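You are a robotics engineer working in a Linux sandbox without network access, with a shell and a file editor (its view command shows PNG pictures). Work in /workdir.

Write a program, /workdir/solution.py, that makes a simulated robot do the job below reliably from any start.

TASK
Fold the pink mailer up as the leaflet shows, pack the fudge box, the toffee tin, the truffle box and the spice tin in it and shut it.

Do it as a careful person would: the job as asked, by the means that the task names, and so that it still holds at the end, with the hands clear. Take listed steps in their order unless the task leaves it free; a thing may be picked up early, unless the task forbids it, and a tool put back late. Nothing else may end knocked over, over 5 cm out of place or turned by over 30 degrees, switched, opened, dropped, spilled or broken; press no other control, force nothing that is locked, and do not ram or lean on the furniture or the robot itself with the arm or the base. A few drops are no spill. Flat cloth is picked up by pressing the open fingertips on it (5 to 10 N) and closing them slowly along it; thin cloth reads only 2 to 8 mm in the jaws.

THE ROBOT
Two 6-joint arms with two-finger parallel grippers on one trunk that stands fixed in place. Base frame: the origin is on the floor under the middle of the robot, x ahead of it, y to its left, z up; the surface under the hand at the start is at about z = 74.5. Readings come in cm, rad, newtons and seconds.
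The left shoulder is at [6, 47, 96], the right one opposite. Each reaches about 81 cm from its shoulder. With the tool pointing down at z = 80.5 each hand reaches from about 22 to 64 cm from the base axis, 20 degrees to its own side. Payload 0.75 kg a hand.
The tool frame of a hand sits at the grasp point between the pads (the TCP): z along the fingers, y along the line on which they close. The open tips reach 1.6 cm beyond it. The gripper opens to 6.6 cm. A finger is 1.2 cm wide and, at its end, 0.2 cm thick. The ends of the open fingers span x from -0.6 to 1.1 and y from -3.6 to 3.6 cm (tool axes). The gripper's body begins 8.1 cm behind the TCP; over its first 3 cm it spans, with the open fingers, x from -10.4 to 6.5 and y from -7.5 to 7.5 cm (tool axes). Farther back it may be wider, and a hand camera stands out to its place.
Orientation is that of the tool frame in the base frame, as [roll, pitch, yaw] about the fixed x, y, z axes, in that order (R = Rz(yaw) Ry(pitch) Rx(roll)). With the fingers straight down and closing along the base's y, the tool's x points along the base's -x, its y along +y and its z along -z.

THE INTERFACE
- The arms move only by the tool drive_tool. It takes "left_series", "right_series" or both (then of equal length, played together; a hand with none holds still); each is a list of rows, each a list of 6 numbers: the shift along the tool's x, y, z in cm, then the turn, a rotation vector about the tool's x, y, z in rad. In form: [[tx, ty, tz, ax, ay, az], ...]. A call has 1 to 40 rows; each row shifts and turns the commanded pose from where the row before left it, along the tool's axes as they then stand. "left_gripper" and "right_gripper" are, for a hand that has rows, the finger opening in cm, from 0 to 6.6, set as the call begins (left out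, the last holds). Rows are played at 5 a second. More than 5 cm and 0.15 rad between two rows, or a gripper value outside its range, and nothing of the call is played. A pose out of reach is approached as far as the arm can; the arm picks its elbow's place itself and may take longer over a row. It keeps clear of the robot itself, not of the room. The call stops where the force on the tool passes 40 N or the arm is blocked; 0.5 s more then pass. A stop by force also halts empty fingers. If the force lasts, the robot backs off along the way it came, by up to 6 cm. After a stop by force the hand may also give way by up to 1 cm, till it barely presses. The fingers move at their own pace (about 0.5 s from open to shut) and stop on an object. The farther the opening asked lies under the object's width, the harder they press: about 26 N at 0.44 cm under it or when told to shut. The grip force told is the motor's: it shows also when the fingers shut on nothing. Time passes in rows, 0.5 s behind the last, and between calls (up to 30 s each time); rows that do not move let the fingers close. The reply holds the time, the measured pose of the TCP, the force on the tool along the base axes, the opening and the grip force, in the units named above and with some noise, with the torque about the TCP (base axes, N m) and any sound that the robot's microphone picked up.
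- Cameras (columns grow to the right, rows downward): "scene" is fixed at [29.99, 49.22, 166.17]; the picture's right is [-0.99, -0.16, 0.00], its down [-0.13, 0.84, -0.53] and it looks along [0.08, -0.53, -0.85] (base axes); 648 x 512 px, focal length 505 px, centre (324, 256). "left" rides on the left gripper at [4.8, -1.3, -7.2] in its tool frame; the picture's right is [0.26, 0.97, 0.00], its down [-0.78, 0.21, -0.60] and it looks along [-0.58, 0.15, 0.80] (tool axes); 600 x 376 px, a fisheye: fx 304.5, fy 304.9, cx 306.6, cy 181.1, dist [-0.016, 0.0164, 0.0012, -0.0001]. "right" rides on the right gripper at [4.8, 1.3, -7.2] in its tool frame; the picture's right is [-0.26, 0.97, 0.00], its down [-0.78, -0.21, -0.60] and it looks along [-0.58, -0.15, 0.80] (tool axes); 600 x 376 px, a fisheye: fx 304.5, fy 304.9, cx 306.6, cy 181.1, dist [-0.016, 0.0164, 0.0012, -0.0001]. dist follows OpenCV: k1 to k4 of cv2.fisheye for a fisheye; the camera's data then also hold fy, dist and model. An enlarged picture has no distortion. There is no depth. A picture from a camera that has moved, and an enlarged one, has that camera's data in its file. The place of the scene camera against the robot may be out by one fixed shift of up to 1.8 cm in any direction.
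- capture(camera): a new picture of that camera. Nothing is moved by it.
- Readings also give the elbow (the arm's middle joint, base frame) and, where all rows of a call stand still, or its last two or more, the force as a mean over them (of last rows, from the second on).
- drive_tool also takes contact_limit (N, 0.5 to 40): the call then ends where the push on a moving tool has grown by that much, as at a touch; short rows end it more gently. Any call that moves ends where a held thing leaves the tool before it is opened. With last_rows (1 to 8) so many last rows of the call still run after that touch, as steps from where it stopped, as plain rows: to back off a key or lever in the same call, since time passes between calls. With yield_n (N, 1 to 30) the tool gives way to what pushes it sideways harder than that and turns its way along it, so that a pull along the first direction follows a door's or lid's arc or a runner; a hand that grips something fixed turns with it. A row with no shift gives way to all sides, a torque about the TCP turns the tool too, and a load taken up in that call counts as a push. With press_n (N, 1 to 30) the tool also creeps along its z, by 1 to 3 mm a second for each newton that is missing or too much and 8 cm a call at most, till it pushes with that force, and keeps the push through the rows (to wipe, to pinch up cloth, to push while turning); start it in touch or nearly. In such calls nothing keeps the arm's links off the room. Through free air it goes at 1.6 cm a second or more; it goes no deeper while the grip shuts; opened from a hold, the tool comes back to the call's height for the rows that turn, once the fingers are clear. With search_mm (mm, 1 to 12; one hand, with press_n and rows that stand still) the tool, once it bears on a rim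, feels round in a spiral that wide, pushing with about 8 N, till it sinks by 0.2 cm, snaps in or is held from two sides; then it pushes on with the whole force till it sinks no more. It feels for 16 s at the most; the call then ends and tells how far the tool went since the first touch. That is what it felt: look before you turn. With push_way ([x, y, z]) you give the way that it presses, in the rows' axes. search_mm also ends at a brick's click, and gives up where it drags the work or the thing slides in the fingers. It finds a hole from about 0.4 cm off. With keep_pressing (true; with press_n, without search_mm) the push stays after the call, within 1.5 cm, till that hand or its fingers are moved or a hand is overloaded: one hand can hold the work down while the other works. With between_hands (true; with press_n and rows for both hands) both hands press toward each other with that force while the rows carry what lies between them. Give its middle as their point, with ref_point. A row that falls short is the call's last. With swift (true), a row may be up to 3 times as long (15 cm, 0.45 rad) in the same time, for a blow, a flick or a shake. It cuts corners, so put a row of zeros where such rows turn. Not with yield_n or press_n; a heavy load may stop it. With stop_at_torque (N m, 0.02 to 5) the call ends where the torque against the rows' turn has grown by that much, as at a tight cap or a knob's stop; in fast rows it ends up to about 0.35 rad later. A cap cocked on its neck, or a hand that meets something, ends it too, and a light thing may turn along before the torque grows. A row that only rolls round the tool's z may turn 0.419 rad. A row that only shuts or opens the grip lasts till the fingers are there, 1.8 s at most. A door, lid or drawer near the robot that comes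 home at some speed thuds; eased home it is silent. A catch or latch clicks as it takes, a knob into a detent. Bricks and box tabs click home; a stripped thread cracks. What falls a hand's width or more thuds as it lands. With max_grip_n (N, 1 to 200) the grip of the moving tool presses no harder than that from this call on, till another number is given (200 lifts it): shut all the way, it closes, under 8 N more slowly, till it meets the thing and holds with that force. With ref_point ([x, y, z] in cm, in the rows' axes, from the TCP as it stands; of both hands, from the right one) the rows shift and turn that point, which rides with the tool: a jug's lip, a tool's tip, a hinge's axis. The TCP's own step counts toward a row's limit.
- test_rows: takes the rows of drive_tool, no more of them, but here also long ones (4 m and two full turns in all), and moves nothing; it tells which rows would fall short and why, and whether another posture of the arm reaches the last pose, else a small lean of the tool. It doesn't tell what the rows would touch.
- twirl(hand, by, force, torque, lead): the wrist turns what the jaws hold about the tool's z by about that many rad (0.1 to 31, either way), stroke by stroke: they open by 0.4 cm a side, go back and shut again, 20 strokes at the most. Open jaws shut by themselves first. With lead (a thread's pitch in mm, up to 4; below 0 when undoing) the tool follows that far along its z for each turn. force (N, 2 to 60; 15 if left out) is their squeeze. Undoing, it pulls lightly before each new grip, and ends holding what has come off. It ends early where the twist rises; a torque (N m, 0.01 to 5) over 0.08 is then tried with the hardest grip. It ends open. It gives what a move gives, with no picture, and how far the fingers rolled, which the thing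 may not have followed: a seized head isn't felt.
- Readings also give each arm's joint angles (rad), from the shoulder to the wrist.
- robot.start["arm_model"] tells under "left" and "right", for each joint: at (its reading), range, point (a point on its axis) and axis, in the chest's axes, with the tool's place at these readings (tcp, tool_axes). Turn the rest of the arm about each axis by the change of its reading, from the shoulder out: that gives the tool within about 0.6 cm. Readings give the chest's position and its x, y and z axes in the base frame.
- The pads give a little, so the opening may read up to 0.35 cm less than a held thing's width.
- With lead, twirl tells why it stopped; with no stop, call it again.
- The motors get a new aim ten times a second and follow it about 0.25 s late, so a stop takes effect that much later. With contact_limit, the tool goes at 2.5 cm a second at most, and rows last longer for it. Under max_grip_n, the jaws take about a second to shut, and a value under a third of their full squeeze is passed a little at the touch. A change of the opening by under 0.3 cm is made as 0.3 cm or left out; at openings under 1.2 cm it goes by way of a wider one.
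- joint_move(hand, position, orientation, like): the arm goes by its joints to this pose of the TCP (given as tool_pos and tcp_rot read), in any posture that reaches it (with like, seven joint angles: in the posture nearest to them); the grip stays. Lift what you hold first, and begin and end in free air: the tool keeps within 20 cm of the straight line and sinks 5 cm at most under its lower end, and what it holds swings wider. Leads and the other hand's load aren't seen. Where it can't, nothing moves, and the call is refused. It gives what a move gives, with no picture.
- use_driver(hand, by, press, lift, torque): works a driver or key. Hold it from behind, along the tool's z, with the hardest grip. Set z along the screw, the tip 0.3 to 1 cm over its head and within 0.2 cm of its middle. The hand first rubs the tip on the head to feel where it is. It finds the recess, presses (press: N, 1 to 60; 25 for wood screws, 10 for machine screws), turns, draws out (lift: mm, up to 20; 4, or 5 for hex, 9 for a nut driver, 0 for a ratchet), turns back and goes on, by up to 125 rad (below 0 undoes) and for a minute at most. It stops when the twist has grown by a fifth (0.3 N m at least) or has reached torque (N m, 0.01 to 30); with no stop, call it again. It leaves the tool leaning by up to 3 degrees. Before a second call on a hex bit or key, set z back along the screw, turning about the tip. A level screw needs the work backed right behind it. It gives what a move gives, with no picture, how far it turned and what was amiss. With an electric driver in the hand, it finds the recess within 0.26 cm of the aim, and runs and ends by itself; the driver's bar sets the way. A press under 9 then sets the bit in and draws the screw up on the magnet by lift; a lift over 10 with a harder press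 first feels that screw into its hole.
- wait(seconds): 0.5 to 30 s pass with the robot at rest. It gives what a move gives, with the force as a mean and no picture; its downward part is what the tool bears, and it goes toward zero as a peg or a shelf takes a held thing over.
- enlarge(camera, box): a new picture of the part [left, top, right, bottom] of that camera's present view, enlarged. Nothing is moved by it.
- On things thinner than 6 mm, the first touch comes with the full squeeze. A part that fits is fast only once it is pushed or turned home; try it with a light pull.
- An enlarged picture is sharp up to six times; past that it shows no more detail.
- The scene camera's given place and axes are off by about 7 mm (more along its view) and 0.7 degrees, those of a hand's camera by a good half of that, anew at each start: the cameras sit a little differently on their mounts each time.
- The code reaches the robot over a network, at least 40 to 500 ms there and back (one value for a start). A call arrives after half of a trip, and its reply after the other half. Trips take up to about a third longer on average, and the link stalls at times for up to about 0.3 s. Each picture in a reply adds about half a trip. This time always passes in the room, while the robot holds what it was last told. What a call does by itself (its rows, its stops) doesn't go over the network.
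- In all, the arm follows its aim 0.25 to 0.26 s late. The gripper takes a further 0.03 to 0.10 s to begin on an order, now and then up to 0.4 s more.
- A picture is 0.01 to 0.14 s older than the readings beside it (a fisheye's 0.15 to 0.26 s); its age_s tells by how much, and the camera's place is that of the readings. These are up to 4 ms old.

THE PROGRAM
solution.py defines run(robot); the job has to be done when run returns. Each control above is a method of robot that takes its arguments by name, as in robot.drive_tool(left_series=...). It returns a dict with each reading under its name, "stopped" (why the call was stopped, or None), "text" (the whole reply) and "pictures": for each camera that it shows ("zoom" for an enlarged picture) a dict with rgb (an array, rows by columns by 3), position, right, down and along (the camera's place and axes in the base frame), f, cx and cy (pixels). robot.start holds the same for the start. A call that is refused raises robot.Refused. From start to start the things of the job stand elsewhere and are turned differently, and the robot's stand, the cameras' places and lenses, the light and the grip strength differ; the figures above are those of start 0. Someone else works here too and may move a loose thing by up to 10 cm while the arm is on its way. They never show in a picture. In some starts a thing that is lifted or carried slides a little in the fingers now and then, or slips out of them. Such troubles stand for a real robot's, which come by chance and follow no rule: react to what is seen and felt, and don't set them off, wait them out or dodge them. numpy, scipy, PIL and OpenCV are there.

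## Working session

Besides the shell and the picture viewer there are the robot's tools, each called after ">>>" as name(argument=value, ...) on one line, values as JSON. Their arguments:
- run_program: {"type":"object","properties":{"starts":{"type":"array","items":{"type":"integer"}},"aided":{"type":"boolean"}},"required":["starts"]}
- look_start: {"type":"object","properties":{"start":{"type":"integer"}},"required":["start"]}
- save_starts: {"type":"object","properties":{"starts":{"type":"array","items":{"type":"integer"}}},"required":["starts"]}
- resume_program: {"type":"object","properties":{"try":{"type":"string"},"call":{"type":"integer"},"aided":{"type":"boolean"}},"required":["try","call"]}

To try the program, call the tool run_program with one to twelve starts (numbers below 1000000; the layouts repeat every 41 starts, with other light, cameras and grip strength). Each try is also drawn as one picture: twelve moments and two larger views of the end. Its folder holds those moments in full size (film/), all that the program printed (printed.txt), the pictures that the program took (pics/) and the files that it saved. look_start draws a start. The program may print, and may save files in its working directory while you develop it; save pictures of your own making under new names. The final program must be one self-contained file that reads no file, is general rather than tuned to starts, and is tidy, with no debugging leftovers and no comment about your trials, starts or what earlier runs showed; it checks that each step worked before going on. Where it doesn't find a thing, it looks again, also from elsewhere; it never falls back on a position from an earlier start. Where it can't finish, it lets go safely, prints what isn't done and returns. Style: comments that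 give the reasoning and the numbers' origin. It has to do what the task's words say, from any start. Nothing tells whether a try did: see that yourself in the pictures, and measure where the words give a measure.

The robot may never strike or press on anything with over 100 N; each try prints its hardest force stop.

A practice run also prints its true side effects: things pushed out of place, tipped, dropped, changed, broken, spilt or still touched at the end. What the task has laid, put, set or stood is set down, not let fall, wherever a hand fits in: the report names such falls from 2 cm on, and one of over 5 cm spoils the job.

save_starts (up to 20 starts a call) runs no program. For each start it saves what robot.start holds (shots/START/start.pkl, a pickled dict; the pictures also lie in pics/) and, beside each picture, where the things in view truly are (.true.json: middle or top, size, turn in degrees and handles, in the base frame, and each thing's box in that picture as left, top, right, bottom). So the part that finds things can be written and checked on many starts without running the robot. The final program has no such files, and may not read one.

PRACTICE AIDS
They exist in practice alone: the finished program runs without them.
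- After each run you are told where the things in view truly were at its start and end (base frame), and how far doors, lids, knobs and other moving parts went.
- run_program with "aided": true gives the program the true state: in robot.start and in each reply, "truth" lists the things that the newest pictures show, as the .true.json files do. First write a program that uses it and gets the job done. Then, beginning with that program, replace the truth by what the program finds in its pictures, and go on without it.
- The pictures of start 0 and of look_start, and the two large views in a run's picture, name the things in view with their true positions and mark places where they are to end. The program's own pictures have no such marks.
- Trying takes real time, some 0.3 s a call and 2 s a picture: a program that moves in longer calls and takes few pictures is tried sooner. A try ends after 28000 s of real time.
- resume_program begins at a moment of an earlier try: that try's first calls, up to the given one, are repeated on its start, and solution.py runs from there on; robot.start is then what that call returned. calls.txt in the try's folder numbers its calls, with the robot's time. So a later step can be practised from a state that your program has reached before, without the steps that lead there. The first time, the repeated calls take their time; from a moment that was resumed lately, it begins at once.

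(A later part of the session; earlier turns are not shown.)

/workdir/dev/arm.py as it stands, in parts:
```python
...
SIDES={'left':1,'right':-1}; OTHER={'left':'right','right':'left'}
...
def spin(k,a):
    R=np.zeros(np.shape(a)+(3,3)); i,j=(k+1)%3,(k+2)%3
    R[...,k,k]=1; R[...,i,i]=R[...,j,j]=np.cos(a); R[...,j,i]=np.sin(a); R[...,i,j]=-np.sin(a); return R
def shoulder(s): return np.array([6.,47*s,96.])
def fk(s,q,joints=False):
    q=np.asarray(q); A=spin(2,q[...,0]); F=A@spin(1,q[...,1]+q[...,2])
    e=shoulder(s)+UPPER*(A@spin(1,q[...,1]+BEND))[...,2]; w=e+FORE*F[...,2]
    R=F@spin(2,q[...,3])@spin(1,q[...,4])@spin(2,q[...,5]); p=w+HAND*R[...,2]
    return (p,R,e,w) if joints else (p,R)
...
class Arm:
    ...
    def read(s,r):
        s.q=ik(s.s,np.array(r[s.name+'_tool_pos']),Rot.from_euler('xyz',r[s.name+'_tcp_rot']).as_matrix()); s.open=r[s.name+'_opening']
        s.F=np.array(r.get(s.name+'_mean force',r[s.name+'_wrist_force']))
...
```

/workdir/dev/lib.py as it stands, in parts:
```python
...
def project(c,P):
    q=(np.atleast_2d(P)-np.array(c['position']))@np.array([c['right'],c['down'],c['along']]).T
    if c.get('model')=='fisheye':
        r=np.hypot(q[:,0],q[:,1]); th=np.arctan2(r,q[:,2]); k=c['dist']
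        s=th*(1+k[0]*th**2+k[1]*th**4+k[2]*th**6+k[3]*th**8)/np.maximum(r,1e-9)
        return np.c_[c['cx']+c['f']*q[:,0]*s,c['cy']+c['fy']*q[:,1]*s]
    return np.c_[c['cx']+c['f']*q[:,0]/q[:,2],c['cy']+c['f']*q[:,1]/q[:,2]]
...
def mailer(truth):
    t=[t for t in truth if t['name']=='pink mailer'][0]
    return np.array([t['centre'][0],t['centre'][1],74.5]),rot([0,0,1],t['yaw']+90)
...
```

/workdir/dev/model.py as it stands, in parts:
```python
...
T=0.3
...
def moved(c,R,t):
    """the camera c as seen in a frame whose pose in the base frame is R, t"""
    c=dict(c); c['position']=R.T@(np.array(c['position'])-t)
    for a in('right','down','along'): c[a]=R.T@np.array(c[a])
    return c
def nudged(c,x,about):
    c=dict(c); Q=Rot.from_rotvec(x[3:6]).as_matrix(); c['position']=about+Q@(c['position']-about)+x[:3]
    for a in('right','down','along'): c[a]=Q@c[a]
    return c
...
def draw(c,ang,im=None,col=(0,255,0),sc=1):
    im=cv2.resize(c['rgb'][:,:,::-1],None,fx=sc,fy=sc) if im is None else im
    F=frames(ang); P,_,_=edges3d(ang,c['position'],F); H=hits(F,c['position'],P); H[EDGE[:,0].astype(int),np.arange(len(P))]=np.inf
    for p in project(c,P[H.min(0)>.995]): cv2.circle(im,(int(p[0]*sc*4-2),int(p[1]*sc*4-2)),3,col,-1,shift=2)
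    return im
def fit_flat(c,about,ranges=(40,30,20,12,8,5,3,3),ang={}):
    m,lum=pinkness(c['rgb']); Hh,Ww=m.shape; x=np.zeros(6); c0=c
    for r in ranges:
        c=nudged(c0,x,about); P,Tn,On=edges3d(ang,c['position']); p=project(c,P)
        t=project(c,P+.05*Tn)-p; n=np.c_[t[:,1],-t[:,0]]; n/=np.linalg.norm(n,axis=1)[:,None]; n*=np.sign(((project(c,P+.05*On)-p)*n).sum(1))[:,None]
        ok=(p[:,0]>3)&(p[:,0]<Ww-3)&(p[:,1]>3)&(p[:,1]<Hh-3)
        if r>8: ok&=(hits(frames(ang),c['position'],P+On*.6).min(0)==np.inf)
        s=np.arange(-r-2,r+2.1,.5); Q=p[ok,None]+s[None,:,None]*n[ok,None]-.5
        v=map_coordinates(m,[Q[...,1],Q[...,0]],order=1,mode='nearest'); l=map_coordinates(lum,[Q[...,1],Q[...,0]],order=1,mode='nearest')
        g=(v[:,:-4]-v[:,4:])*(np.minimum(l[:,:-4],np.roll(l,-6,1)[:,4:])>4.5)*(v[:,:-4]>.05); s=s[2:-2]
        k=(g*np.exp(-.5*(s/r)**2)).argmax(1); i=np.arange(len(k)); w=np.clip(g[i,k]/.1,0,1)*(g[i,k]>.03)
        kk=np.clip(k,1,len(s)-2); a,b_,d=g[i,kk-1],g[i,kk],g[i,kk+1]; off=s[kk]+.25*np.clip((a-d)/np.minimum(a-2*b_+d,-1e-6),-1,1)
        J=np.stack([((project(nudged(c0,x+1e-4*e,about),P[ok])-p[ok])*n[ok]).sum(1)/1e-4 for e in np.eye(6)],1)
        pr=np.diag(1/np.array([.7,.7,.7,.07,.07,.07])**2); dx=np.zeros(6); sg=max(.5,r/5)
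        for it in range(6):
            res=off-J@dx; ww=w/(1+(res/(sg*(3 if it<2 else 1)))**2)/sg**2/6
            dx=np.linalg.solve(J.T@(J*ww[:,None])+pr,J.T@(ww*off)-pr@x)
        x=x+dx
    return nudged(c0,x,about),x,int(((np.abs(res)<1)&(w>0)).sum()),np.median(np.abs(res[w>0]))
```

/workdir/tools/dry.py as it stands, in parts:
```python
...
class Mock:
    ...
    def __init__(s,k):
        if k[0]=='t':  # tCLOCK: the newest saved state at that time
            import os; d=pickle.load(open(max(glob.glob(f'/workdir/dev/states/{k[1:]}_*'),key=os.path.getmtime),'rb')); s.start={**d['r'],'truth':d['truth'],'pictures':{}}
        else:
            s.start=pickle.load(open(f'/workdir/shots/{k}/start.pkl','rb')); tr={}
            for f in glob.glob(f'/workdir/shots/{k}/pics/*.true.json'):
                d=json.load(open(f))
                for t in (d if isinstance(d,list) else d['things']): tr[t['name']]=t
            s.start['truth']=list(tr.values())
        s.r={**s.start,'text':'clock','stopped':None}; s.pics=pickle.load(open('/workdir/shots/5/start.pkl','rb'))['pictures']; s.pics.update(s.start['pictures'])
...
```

>>> run_program(starts=[3,11,14], aided=true)

```text
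start 3: the program ran to its end; ended at 262 s after 123 calls; force stops 0; side effects: none; picture: runs/107_start3/film.png
truly, at the start (base frame, cm): pink mailer middle [35.2, 2.4, 74.6], turned -105.0 degrees; fudge box middle [58.0, 47.0, 76.3], turned 155.0 degrees; pink mailer inside top [35.6, 2.3, 74.8], turned -105.0 degrees; toffee tin middle [53.7, 39.1, 76.3], turned 144.0 degrees; truffle box middle [47.5, -36.9, 76.3], turned -50.0 degrees; spice tin middle [54.8, -31.7, 76.3], turned -61.0 degrees; pink mailer left inner wall middle [39.9, 20.4, 74.6], turned to 0.0 degrees (shut 90.0, open 0.0); pink mailer left wall top middle [39.1, 17.3, 74.6], turned to 0.0 degrees (shut 90.0, open 0.0); pink mailer left outer wall middle [38.3, 14.2, 74.6], turned to -0.0 degrees (shut 90.0, open 0.0); pink mailer left back ear middle [46.2, 11.3, 74.6], turned to 0.0 degrees (shut 90.0, open 0.0); pink mailer left front ear middle [30.0, 15.6, 74.6], turned to -0.0 degrees (shut 90.0, open 0.0); pink mailer left lid wing middle [54.3, 8.0, 74.6], turned to 0.0 degrees (shut 90.0, open 0.0); pink mailer right front ear middle [24.1, -6.6, 74.6], turned to -0.0 degrees (shut 90.0, open 0.0); pink mailer right outer wall middle [32.1, -9.5, 74.6], turned to -0.0 degrees (shut 90.0, open 0.0); pink mailer right wall top middle [31.3, -12.6, 74.6], turned to 0.0 degrees (shut 90.0, open 0.0); pink mailer right inner wall middle [30.5, -15.7, 74.6], turned to 0.0 degrees (shut 90.0, open 0.0)
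truly, at the end (base frame, cm): pink mailer middle [35.2, 2.4, 74.6], turned -105.0 degrees; fudge box middle [58.0, 47.0, 76.3], turned 155.0 degrees; pink mailer inside top [35.6, 2.3, 74.8], turned -105.0 degrees; toffee tin middle [53.7, 39.1, 76.3], turned 144.0 degrees; truffle box middle [47.5, -36.9, 76.3], turned -50.0 degrees; spice tin middle [54.8, -31.7, 76.3], turned -61.0 degrees; pink mailer right front ear middle [24.1, -6.6, 74.6], turned to -0.0 degrees (shut 90.0, open 0.0); pink mailer right outer wall middle [32.1, -9.5, 74.6], turned to -0.0 degrees (shut 90.0, open 0.0); pink mailer right wall top middle [31.3, -12.6, 74.6], turned to 0.0 degrees (shut 90.0, open 0.0); pink mailer right inner wall middle [30.5, -15.7, 74.6], turned to 0.0 degrees (shut 90.0, open 0.0); pink mailer front wall middle [27.0, 4.5, 74.6], turned to 0.0 degrees (shut 90.0, open 0.0); pink mailer right back ear middle [40.4, -10.9, 74.6], turned to 0.0 degrees (shut 90.0, open 0.0); pink mailer back wall middle [43.5, 0.2, 74.6], turned to -0.0 degrees (shut 90.0, open 0.0); pink mailer left front ear middle [30.0, 15.6, 74.6], turned to -0.0 degrees (shut 90.0, open 0.0); pink mailer right lid wing middle [49.1, -12.0, 74.6], turned to 0.0 degrees (shut 90.0, open 0.0); pink mailer left outer wall middle [38.3, 14.2, 74.6], turned to -0.0 degrees (shut 90.0, open 0.0)
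truly, parts that move: pink mailer left inner wall turns from 90 (shut) to 0 (open) degrees: 0 at the start, 0 to 0 on the way, 0 at the end; pink mailer left wall top turns from 90 (shut) to 0 (open) degrees: 0 at the start, 0 to 0 on the way, 0 at the end; pink mailer left outer wall turns from 90 (shut) to 0 (open) degrees: -0 at the start, -0 to -0 on the way, -0 at the end; pink mailer left back ear turns from 90 (shut) to 0 (open) degrees: 0 at the start, 0 to 0 on the way, 0 at the end; pink mailer left front ear turns from 90 (shut) to 0 (open) degrees: -0 at the start, -0 to -0 on the way, -0 at the end; pink mailer left lid wing turns from 90 (shut) to 0 (open) degrees: 0 at the start, 0 to 0 on the way, 0 at the end; pink mailer right front ear turns from 90 (shut) to 0 (open) degrees: -0 at the start, -0 to -0 on the way, -0 at the end; pink mailer right outer wall turns from 90 (shut) to 0 (open) degrees: -0 at the start, -0 to -0 on the way, -0 at the end

start 11: the program ran to its end; ended at 252 s after 125 calls; force stops 0; side effects: none; picture: runs/107_start11/film.png
truly, at the start (base frame, cm): pink mailer middle [29.0, -7.1, 74.6], turned -82.0 degrees; fudge box middle [38.1, 31.6, 76.3], turned 112.0 degrees; pink mailer inside top [29.4, -7.1, 74.8], turned -82.0 degrees; toffee tin middle [29.5, 28.9, 76.3], turned 101.0 degrees; truffle box middle [54.9, -33.2, 76.3], turned 134.0 degrees; spice tin middle [47.9, -39.0, 76.3], turned 123.0 degrees; pink mailer left back ear middle [35.6, 5.4, 74.6], turned to 0.0 degrees (shut 90.0, open 0.0); pink mailer left wall top middle [26.7, 8.2, 74.6], turned to 0.0 degrees (shut 90.0, open 0.0); pink mailer left inner wall middle [26.3, 11.3, 74.6], turned to 0.0 degrees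 (shut 90.0, open 0.0); pink mailer left outer wall middle [27.2, 5.0, 74.6], turned to -0.0 degrees (shut 90.0, open 0.0); pink mailer right wall top middle [31.2, -22.5, 74.6], turned to 0.0 degrees (shut 90.0, open 0.0); pink mailer right back ear middle [39.0, -17.3, 74.6], turned to 0.0 degrees (shut 90.0, open 0.0); pink mailer right outer wall middle [30.8, -19.3, 74.6], turned to -0.0 degrees (shut 90.0, open 0.0); pink mailer right inner wall middle [31.7, -25.6, 74.6], turned to 0.0 degrees (shut 90.0, open 0.0); pink mailer left lid wing middle [44.3, 5.6, 74.6], turned to 0.0 degrees (shut 90.0, open 0.0); pink mailer right lid wing middle [47.3, -14.9, 74.6], turned to 0.0 degrees (shut 90.0, open 0.0)
truly, at the end (base frame, cm): pink mailer middle [29.0, -7.1, 74.6], turned -82.0 degrees; fudge box middle [38.1, 31.6, 76.3], turned 112.0 degrees; pink mailer inside top [29.4, -7.1, 74.8], turned -82.0 degrees; toffee tin middle [29.5, 28.9, 76.3], turned 101.0 degrees; truffle box middle [54.9, -33.2, 76.3], turned 134.0 degrees; spice tin middle [47.9, -39.0, 76.3], turned 123.0 degrees; pink mailer back wall middle [37.5, -5.9, 74.6], turned to -0.0 degrees (shut 90.0, open 0.0); pink mailer front wall middle [20.5, -8.4, 74.6], turned to 0.0 degrees (shut 90.0, open 0.0); pink mailer right outer wall middle [30.8, -19.3, 74.6], turned to -0.0 degrees (shut 90.0, open 0.0); pink mailer right back ear middle [39.0, -17.3, 74.6], turned to 0.0 degrees (shut 90.0, open 0.0); pink mailer left outer wall middle [27.2, 5.0, 74.6], turned to -0.0 degrees (shut 90.0, open 0.0); pink mailer left back ear middle [35.6, 5.4, 74.6], turned to 0.0 degrees (shut 90.0, open 0.0); pink mailer lid middle [45.7, -4.7, 74.6], turned to -0.0 degrees (shut 90.0, open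 0.0); pink mailer right wall top middle [31.2, -22.5, 74.6], turned to 0.0 degrees (shut 90.0, open 0.0); pink mailer right front ear middle [22.3, -19.7, 74.6], turned to -0.0 degrees (shut 90.0, open 0.0); pink mailer left front ear middle [19.0, 3.0, 74.6], turned to -0.0 degrees (shut 90.0, open 0.0)
truly, parts that move: pink mailer left back ear turns from 90 (shut) to 0 (open) degrees: 0 at the start, 0 to 0 on the way, 0 at the end; pink mailer left wall top turns from 90 (shut) to 0 (open) degrees: 0 at the start, 0 to 0 on the way, 0 at the end; pink mailer left inner wall turns from 90 (shut) to 0 (open) degrees: 0 at the start, 0 to 0 on the way, 0 at the end; pink mailer left outer wall turns from 90 (shut) to 0 (open) degrees: -0 at the start, -0 to -0 on the way, -0 at the end; pink mailer right wall top turns from 90 (shut) to 0 (open) degrees: 0 at the start, 0 to 0 on the way, 0 at the end; pink mailer right back ear turns from 90 (shut) to 0 (open) degrees: 0 at the start, 0 to 0 on the way, 0 at the end; pink mailer right outer wall turns from 90 (shut) to 0 (open) degrees: -0 at the start, -0 to -0 on the way, -0 at the end; pink mailer right inner wall turns from 90 (shut) to 0 (open) degrees: 0 at the start, 0 to 0 on the way, 0 at the end

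start 14: the program crashed; ended at 0 s after 1 calls; force stops 0; side effects: none; picture: runs/107_start14/film.png
truly, at the start (base frame, cm): pink mailer middle [23.6, 0.1, 74.6], turned -94.0 degrees; fudge box middle [32.9, 38.4, 76.3], turned -143.0 degrees; pink mailer inside top [24.0, 0.0, 74.8], turned -94.0 degrees; toffee tin middle [37.9, 30.9, 76.3], turned -154.0 degrees; truffle box middle [33.2, -40.8, 76.3], turned -139.0 degrees; spice tin middle [38.6, -48.0, 76.3], turned -150.0 degrees; pink mailer left back ear middle [32.8, 10.9, 74.6], turned to 0.0 degrees (shut 90.0, open 0.0); pink mailer left outer wall middle [24.5, 12.3, 74.6], turned to -0.0 degrees (shut 90.0, open 0.0); pink mailer left wall top middle [24.7, 15.5, 74.6], turned to 0.0 degrees (shut 90.0, open 0.0); pink mailer left lid wing middle [41.4, 9.1, 74.6], turned to 0.0 degrees (shut 90.0, open 0.0); pink mailer left inner wall middle [25.0, 18.7, 74.6], turned to 0.0 degrees (shut 90.0, open 0.0); pink mailer back wall middle [32.2, -0.5, 74.6], turned to -0.0 degrees (shut 90.0, open 0.0); pink mailer right back ear middle [31.2, -12.0, 74.6], turned to 0.0 degrees (shut 90.0, open 0.0); pink mailer lid middle [40.5, -1.2, 74.6], turned to -0.0 degrees (shut 90.0, open 0.0); pink mailer left front ear middle [16.1, 12.1, 74.6], turned to -0.0 degrees (shut 90.0, open 0.0); pink mailer right lid wing middle [39.9, -11.5, 74.6], turned to 0.0 degrees (shut 90.0, open 0.0)
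truly, at the end (base frame, cm): pink mailer middle [23.6, 0.1, 74.6], turned -94.0 degrees; fudge box middle [32.9, 38.4, 76.3], turned -143.0 degrees; pink mailer inside top [24.0, 0.0, 74.8], turned -94.0 degrees; toffee tin middle [37.9, 30.9, 76.3], turned -154.0 degrees; truffle box middle [33.2, -40.8, 76.3], turned -139.0 degrees; spice tin middle [38.6, -48.0, 76.3], turned -150.0 degrees; pink mailer left back ear middle [32.8, 10.9, 74.6], turned to 0.0 degrees (shut 90.0, open 0.0); pink mailer left outer wall middle [24.5, 12.3, 74.6], turned to -0.0 degrees (shut 90.0, open 0.0); pink mailer left wall top middle [24.7, 15.5, 74.6], turned to 0.0 degrees (shut 90.0, open 0.0); pink mailer left lid wing middle [41.4, 9.1, 74.6], turned to 0.0 degrees (shut 90.0, open 0.0); pink mailer left inner wall middle [25.0, 18.7, 74.6], turned to 0.0 degrees (shut 90.0, open 0.0); pink mailer back wall middle [32.2, -0.5, 74.6], turned to -0.0 degrees (shut 90.0, open 0.0); pink mailer right back ear middle [31.2, -12.0, 74.6], turned to 0.0 degrees (shut 90.0, open 0.0); pink mailer lid middle [40.5, -1.2, 74.6], turned to -0.0 degrees (shut 90.0, open 0.0); pink mailer left front ear middle [16.1, 12.1, 74.6], turned to -0.0 degrees (shut 90.0, open 0.0); pink mailer right lid wing middle [39.9, -11.5, 74.6], turned to 0.0 degrees (shut 90.0, open 0.0)
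truly, parts that move: pink mailer left back ear turns from 90 (shut) to 0 (open) degrees: 0 at the start, 0 to 0 on the way, 0 at the end; pink mailer left outer wall turns from 90 (shut) to 0 (open) degrees: -0 at the start, -0 to -0 on the way, -0 at the end; pink mailer left wall top turns from 90 (shut) to 0 (open) degrees: 0 at the start, 0 to 0 on the way, 0 at the end; pink mailer left lid wing turns from 90 (shut) to 0 (open) degrees: 0 at the start, 0 to 0 on the way, 0 at the end; pink mailer left inner wall turns from 90 (shut) to 0 (open) degrees: 0 at the start, 0 to 0 on the way, 0 at the end; pink mailer back wall turns from 90 (shut) to 0 (open) degrees: -0 at the start, -0 to -0 on the way, -0 at the end; pink mailer right back ear turns from 90 (shut) to 0 (open) degrees: 0 at the start, 0 to 0 on the way, 0 at the end; pink mailer lid turns from 90 (shut) to 0 (open) degrees: -0 at the start, -0 to -0 on the way, -0 at the end
Traceback (most recent call last):
  File "solution.py", line 7, in run
    b.travel(OTHER[h],(np.array([30,-s*33,102.]),DOWN)); a=b.A[h]; n=0; c0=robot.start['pictures'][h]; p0,R0=fk(s,ik(s,np.array(robot.start[h+'_tool_pos']),Rot.from_euler('xyz',robot.start[h+'_tcp_rot']).as_matrix()))
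    ~~~~~~~~^^^^^^^^^^^^^^^^^^^^^^^^^^^^^^^^^^^^^^^^^^^
  File "/workdir/dev/arm.py", line 158, in travel
    return s.play({h:s.route(h,goal,max(g,a.g))},{h:g},learn=True)
           ~~~~~~^^^^^^^^^^^^^^^^^^^^^^^^^^^^^^^^^^^^^^^^^^^^^^^^^
  File "/workdir/dev/arm.py", line 176, in play
    ok=Rig.play(s,*a,**k)
  File "/workdir/dev/arm.py", line 106, in play
    s.r=s.robot.drive_tool(**args)
        ~~~~~~~~~~~~~~~~~~^^^^^^^^
Refused: 6.61 is not a number from 0 to 6.6
```

```bash
cd /workdir; cat > tools/cal1.py <<'EOF'
import sys; sys.path.insert(0,'/workdir/dev')
from job import *
ims=[]
for k in(3,11):
    d=pickle.load(open(f'runs/107_start{k}/cal.pkl','rb')); O,M=mailer(d['truth']); out=[]
    for i,x in enumerate(d['D']):
        s=SIDES[x['h']]; p,R=fk(s,x['q']); c=moved(x['pic'],M,O); about=M.T@(p-O)
        c2,e,n,med=fit_flat(c,about); x['e']=e; x['n']=n; x['med']=med
        print(k,x['h'][0],x['q'],'dp',M@e[:3],'dR(tool,deg)',np.degrees(R.T@M@e[3:]).round(1),n,round(med,2)) if i%3==0 else 0
        if i in(0,7,21,30): ims.append(draw(c2,{},draw(c,{},col=(255,0,0))))
        del x['pic']
    pickle.dump(d['D'],open(f'dev/calfit{k}.pkl','wb'))
cv2.imwrite('pics/a.png',cv2.resize(np.vstack([np.hstack(ims[i:i+4]) for i in(0,4)]),None,fx=.7,fy=.7,interpolation=cv2.INTER_AREA))
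EOF
time tools/py tools/cal1.py
```

```text
3 l [-0.72  0.89  0.76 -0.24  1.3   1.06] dp [-0.21 -0.08  0.05] dR(tool,deg) [ 0.5  0.7 -1.9] 123 0.61
3 l [-0.68  0.45  1.91 -1.25  0.86  0.33] dp [ 0.19 -0.11  0.17] dR(tool,deg) [ 0.5  0.3 -2. ] 241 0.37
3 l [-0.75  0.56  1.5  -0.43  1.12  1.61] dp [0.17 0.08 0.05] dR(tool,deg) [ 0.7 -0.4 -1.6] 64 1.38
3 l [-0.56  0.6   1.66 -0.67  1.13  0.77] dp [0.09 0.06 0.26] dR(tool,deg) [ 0.9 -0.3 -1.4] 103 0.77
3 l [-1.05  0.62  1.92  2.1   0.58  0.28] dp [0.78 0.42 0.1 ] dR(tool,deg) [ 1.   0.4 -1.7] 134 0.32
3 l [-0.75  0.25  1.92 -0.01  0.8   0.37] dp [ 0.02  0.11 -0.42] dR(tool,deg) [-0.7  1.1  1.2] 41 1.96
3 l [-0.82  0.28  2.1  -0.34  0.28 -1.06] dp [ 0.12  0.24 -0.22] dR(tool,deg) [ 0.1  0.5 -1.8] 135 0.69
3 r [ 1.35  0.28  2.   -1.05  0.78  1.95] dp [-0.08 -0.01 -0.38] dR(tool,deg) [ 1.   2.  -2.8] 233 0.56
3 r [ 0.94  0.6   1.47 -0.07  0.97  2.35] dp [0.08 0.4  0.03] dR(tool,deg) [ 0.6  1.5 -2.8] 84 0.89
3 r [0.51 0.54 1.89 1.46 0.71 2.8 ] dp [ 0.84 -0.61  0.16] dR(tool,deg) [ 0.8  1.7 -2.8] 187 0.68
3 r [ 1.07  0.67  1.17 -0.24  1.04 -0.9 ] dp [-0.23 -0.24 -0.18] dR(tool,deg) [-0.1 -0.5 -2.5] 103 0.89
3 r [0.77 0.33 1.94 0.65 0.6  0.04] dp [-0.14  0.22  0.4 ] dR(tool,deg) [-0.4 -0.4 -2. ] 232 0.45
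3 r [ 1.39  0.5   1.91 -1.6   0.8   0.54] dp [ 0.33 -0.82 -0.4 ] dR(tool,deg) [-2.1  1.6 -3. ] 173 0.31
3 r [1.07 0.46 1.76 0.09 0.81 1.08] dp [-0.16  0.39  0.37] dR(tool,deg) [-0.7  1.3 -2.3] 221 0.62
11 l [-1.16  0.61  1.6   0.46  0.65 -2.87] dp [-0.57 -0.02  0.4 ] dR(tool,deg) [-0.6  1.7 -1.8] 117 0.44
11 l [-0.93  0.65  1.77 -1.89  0.31  2.34] dp [0.31 0.1  0.64] dR(tool,deg) [-0.2 -0.9 -1.5] 182 0.29
11 l [-0.64  0.67  1.47 -1.2   0.97  0.59] dp [ 0.75 -0.1   0.27] dR(tool,deg) [ 0.7 -0.6 -1. ] 155 0.44
11 l [-0.58  0.79  1.4  -1.08  1.15  0.77] dp [ 0.74 -0.24  0.27] dR(tool,deg) [ 0.5 -0.8 -0.7] 167 0.66
11 l [-0.94  0.57  1.52 -0.38  0.73 -0.92] dp [0.21 0.01 0.41] dR(tool,deg) [ 1.3  0.3 -1.3] 185 0.26
11 l [-1.25  0.72  1.08  0.05  1.23 -0.23] dp [ 0.   -0.51  0.53] dR(tool,deg) [ 1.5 -0.8 -0.9] 184 0.76
11 l [-1.08  0.67  1.25 -0.01  0.86 -0.01] dp [ 0.24 -0.28  0.64] dR(tool,deg) [ 1.6 -1.2 -1. ] 180 0.41
11 r [ 0.79  0.37  1.96  0.87  0.96 -0.49] dp [ 0.2   0.95 -0.38] dR(tool,deg) [ 0.2 -0.9  0. ] 159 0.65
11 r [0.74 0.47 1.6  0.72 1.12 1.38] dp [-0.16  0.1  -0.61] dR(tool,deg) [-1.4  1.7 -0.4] 155 0.73
11 r [ 0.85  0.63  1.33 -0.01  1.07  0.34] dp [ 0.32  0.44 -0.5 ] dR(tool,deg) [-1.2 -0.4 -0.3] 117 0.48
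11 r [0.59 0.34 2.08 0.7  0.48 2.07] dp [-0.47  0.31 -0.39] dR(tool,deg) [-1.3  2.1 -0.4] 160 0.62
11 r [ 0.46 -0.14  2.8   1.85  0.74  2.09] dp [-0.29  0.8  -0.16] dR(tool,deg) [-0.5  1.8 -0.5] 145 0.3
11 r [0.9  0.16 2.05 0.07 0.84 2.7 ] dp [-0.53  0.21 -0.52] dR(tool,deg) [ 0.7  2.6 -0. ] 98 0.47
11 r [0.8  0.44 2.2  2.15 0.59 0.29] dp [-0.    0.2  -0.72] dR(tool,deg) [-0.5 -0.1  0.1] 164 0.25
real	0m4.623s
user	0m4.280s
sys	0m0.202s
```

View /workdir/pics/a.png

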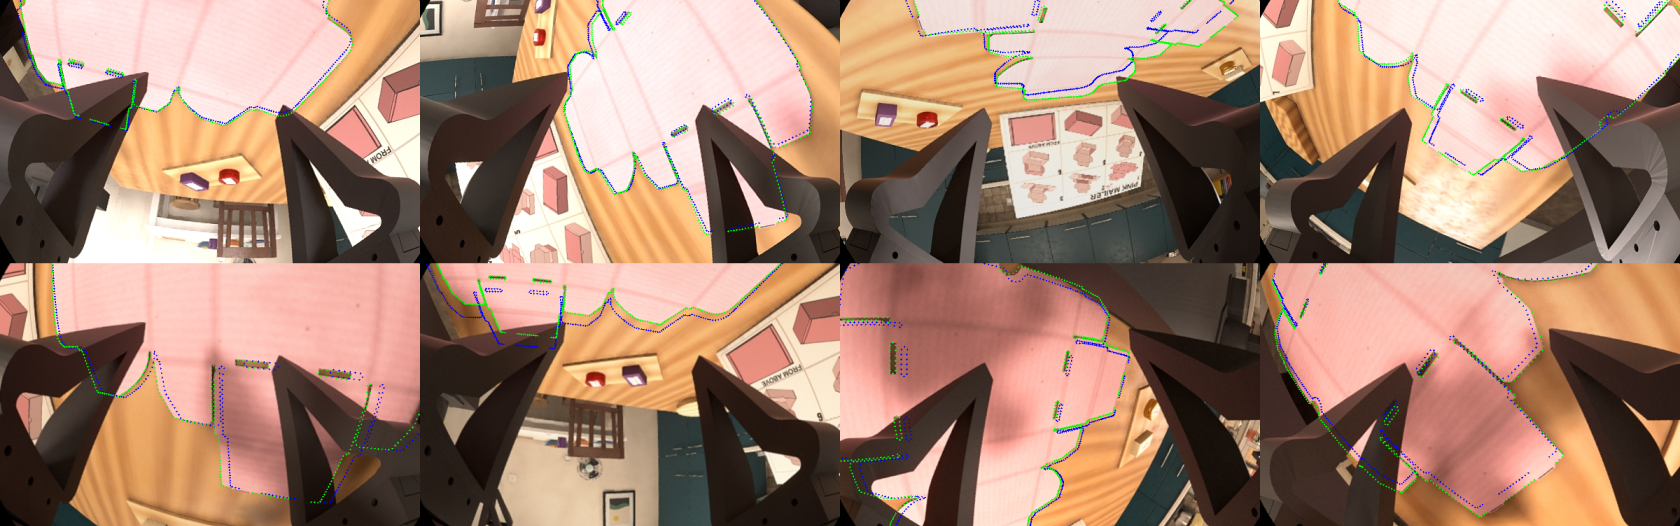

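```bash
cd /workdir; python3 - <<'EOF'
s=open('dev/model.py').read()
s=s.replace("    return nudged(c0,x,about),x,int(","    fit_flat.H=J.T@(J*ww[:,None]); fit_flat.x=x+np.linalg.solve(fit_flat.H+1e-6*np.eye(6),pr@x)\n    return nudged(c0,x,about),x,int(")
open('dev/model.py','w').write(s)
EOF
sed -i "s/x\['e'\]=e;/x['e']=e; x['H']=fit_flat.H; x['x']=fit_flat.x; x['O']=O; x['M']=M;/; s/^        print(k.*$//" tools/cal1.py; tools/py tools/cal1.py; cat > tools/cal2.py <<'EOF'
import sys; sys.path.insert(0,'/workdir/dev')
from job import *
def geo(s,q):
    p,R,e,w=fk(s,q,True); A=spin(2,q[0]); F=A@spin(1,q[1]+q[2]); G=F@spin(2,q[3])
    ax=np.array([Z,A[:,1],A[:,1],F[:,2],G[:,1],R[:,2]]); pt=np.array([shoulder(s),shoulder(s),e,w,w,w])
    ms=[(1.,(shoulder(s)+e)/2,1),(.7,(e+w)/2,2),(.9,w+11*R[:,2]-1.0*R[:,0],5)]
    tq=np.array([sum(m*np.cross(c-pt[j],-9.8*Z)@ax[j]/100 for m,c,k in ms if k>=j) for j in range(6)])
    return p,R,ax,pt,tq
for k in(3,11):
  D=[x for x in pickle.load(open(f'dev/calfit{k}.pkl','rb')) if x['n']>90 and x['med']<.9]
  for model in('none','off','off+cam','off+cam+flex','off+cam+flex+dir','off+cam+flex+sign'):
    rows=[]
    for x in D:
        s=SIDES[x['h']]; p,R,ax,pt,tq=geo(s,x['q']); M,O=x['M'],x['O']; Jq=np.r_[np.cross(ax,p-pt).T,ax.T]
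        cp=p+R@[4.8,-1.3*s,-7.2]; Jc=np.c_[np.r_[R,0*R],np.r_[np.cross(R.T,p-cp).T,R]]
        Jb=np.c_[np.r_[np.eye(3),np.zeros((3,3))],np.r_[np.cross(Z,p-O),Z]]
        arm=np.c_[Jq*.03*('off' in model),Jc*np.r_[[.25]*3,[.005]*3]*('cam' in model),Jq*tq*np.array([.005,.005,.005,.02,.02,.05])*('flex' in model),Jq*np.sign(x['q']-x['q0'])*.01*('dir' in model),Jq*np.tanh(tq/.05)*.01*('sign' in model)]
        J=np.c_[arm*(s>0),arm*(s<0),Jb*[.05,.05,.05,.006]]; B=np.kron(np.eye(2),M.T); rows.append((B@J,x['x'],x['H'],B))
    C0=np.diag([.05]*3+[.002]*3)**2; n=rows[0][0].shape[1]; W=[np.linalg.inv(np.linalg.inv(H)+C0) for _,_,H,_ in rows]; w=np.ones(len(rows))
    for it in range(5):
        A=np.eye(n)+sum(wi*J.T@Wi@J for (J,*_),Wi,wi in zip(rows,W,w)); g=sum(wi*J.T@Wi@e for (J,e,*_),Wi,wi in zip(rows,W,w)); th=np.linalg.solve(A,g)
        r=np.array([e-J@th for J,e,*_ in rows]); chi=np.array([ri@Wi@ri for ri,Wi in zip(r,W)]); w=1/(1+chi/(3*np.median(chi)))
    print(k,model,len(D),'chi',np.median(chi).round(1),'pos',np.median(np.abs(r[:,:3]),0),'rot',np.degrees(np.median(np.abs(r[:,3:]),0)))
    if model in('off+cam+flex+dir','off+cam'):
        for o in(0,30): print('   off',np.degrees(th[o:o+6]*.03),'cam',th[o+6:o+9]*.25,np.degrees(th[o+9:o+12]*.005),'flex',th[o+12:o+18],'dir',np.degrees(th[o+18:o+24]*.01))
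EOF
tools/py tools/cal2.py
```

```text
3 none 30 chi 152.1 pos [0.23 0.33 0.14] rot [0.56 1.08 0.4 ]
3 off 30 chi 21.5 pos [0.15 0.18 0.11] rot [0.37 0.29 0.18]
3 off+cam 30 chi 9.3 pos [0.09 0.07 0.1 ] rot [0.24 0.23 0.14]
   off [ 0.41 -0.12  0.19 -0.84  0.54 -1.03] cam [ 0.05 -0.02  0.18] [ 0.08  0.1  -0.03] flex [0. 0. 0. 0. 0. 0.] dir [0. 0. 0. 0. 0. 0.]
   off [-0.49 -0.14  0.35  1.75 -0.56 -4.15] cam [ 0.23  0.28 -0.08] [ 0.14  0.38 -0.14] flex [0. 0. 0. 0. 0. 0.] dir [0. 0. 0. 0. 0. 0.]
3 off+cam+flex 30 chi 8.0 pos [0.1  0.06 0.1 ] rot [0.24 0.21 0.17]
3 off+cam+flex+dir 30 chi 7.5 pos [0.09 0.07 0.1 ] rot [0.26 0.21 0.14]
   off [ 0.4  -0.07  0.37 -0.93  0.51 -0.97] cam [ 0.03 -0.01  0.17] [ 0.06  0.08 -0.03] flex [ 0.   -0.02 -0.17  0.21 -0.06  0.58] dir [-0.03 -0.01 -0.07  0.02 -0.05  0.02]
   off [-0.5   0.03  0.34  1.73 -0.52 -4.15] cam [ 0.23  0.29 -0.03] [ 0.17  0.38 -0.14] flex [ 0.   -0.12  0.02  0.2   0.2   0.09] dir [-0.01  0.01 -0.02 -0.07  0.03 -0.02]
3 off+cam+flex+sign 30 chi 8.0 pos [0.09 0.06 0.1 ] rot [0.25 0.23 0.17]
11 none 39 chi 271.9 pos [0.37 0.4  0.47] rot [1.21 0.76 0.48]
11 off 39 chi 52.6 pos [0.28 0.24 0.15] rot [0.34 0.26 0.14]
11 off+cam 39 chi 6.4 pos [0.05 0.08 0.05] rot [0.26 0.14 0.12]
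   off [-0.16 -0.04 -0.32 -1.06 -0.51 -0.99] cam [-0.29  0.33 -0.33] [ 0.14 -0.08 -0.05] flex [0. 0. 0. 0. 0. 0.] dir [0. 0. 0. 0. 0. 0.]
   off [ 0.26 -0.2   0.02  0.83 -0.94 -0.7 ] cam [-0.45 -0.24  0.56] [ 0.05  0.51 -0.01] flex [0. 0. 0. 0. 0. 0.] dir [0. 0. 0. 0. 0. 0.]
11 off+cam+flex 39 chi 6.1 pos [0.05 0.08 0.05] rot [0.22 0.17 0.11]
11 off+cam+flex+dir 39 chi 5.3 pos [0.05 0.08 0.06] rot [0.21 0.17 0.08]
   off [-0.17  0.25 -0.89 -1.09 -0.58 -0.99] cam [-0.29  0.34 -0.26] [ 0.17 -0.08 -0.06] flex [ 0.   -0.19  0.76  0.24 -0.06  0.24] dir [ 0.01  0.02 -0.04 -0.02 -0.06  0.01]
   off [ 0.27 -0.22 -0.1   0.91 -1.01 -0.75] cam [-0.47 -0.25  0.64] [ 0.04  0.53 -0.01] flex [ 0.   -0.07  0.32  0.38 -0.06  0.03] dir [ 0.03  0.01 -0.04 -0.01 -0.06 -0.08]
11 off+cam+flex+sign 39 chi 5.4 pos [0.05 0.07 0.05] rot [0.23 0.17 0.08]
```

```bash
cd /workdir; grep -rh "NOTE" runs/*/printed.txt | sed 's/[0-9.]\+/N/g' | cut -c1-330 | sort | uniq -c | sort -rn | head -12; cat > tools/top.py <<'EOF'
import sys; sys.path.insert(0,'/workdir/dev')
from job import *
import glob
ims=[]
for k in range(20):
    d=pickle.load(open(f'shots/{k}/start.pkl','rb')); c=d['pictures']['scene']
    xs,ys=np.meshgrid(np.arange(88,8,-.4),np.arange(62,-62,-.4),indexing='ij'); p=project(c,np.c_[xs.ravel(),ys.ravel(),np.full(xs.size,74.8)]).reshape(*xs.shape,2).astype(np.float32)
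    im=cv2.remap(c['rgb'][:,:,::-1],p[...,0],p[...,1],cv2.INTER_LINEAR); cv2.putText(im,f"{k} {np.array(c['position']).astype(int)}",(2,12),0,.4,(0,255,0)); ims.append(im)
cv2.imwrite('pics/a.png',np.vstack([np.hstack(ims[i:i+5]) for i in range(0,20,5)]))
EOF
tools/py tools/top.py
```

```text
     16    NOTE N ['stopped in row N (right hand): the force on the tool passed its limit at N N (the readings are from after the stop); the commanded pose is now the measured one']
     14    NOTE N ['stops so far: N, the hardest at N N']
     10    NOTE N ["left hand out of reach, approached as far as the arm can: row N (row N: the arm would meet the robot's body; short by N cm and N rad)"]
      9    NOTE N ['stopped in row N (left hand): the force on the tool passed its limit at N N (the readings are from after the stop); the commanded pose is now the measured one']
      8    NOTE N ['stopped in row N (right hand): the arm was blocked; the commanded pose is now the measured one']
      6    NOTE N ['stopped in row N (right hand): the held thing left the tool; the commanded pose is now the measured one']
      4    NOTE N ["right hand out of reach, approached as far as the arm can: row N (row N: the arm would meet the robot's body; short by N cm and N rad)"]
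      3    NOTE N ['stops so far: N, the hardest at N N', 'stopped in row N (left hand): the force on the tool passed its limit at N N (the readings are from after the stop); the commanded pose is now the measured one']
      2    NOTE N ['the right wrist leant on something, up to N N']
      2    NOTE N ['stopped in row N (right hand): the force on the tool passed its limit at N N (the readings are from after the stop) (hand on the other arm); the commanded pose is now the measured one']
      2    NOTE N ["stopped in row N (left hand): the force on the tool changed by as much as was asked; the commanded pose now lies on the row's line, as far along as the tool got"]
      1    NOTE N ['left hand out of reach, approached as far as the arm can: row N (row N: joint N at its end (N is at the shoulder); short by N cm and N rad)']
```

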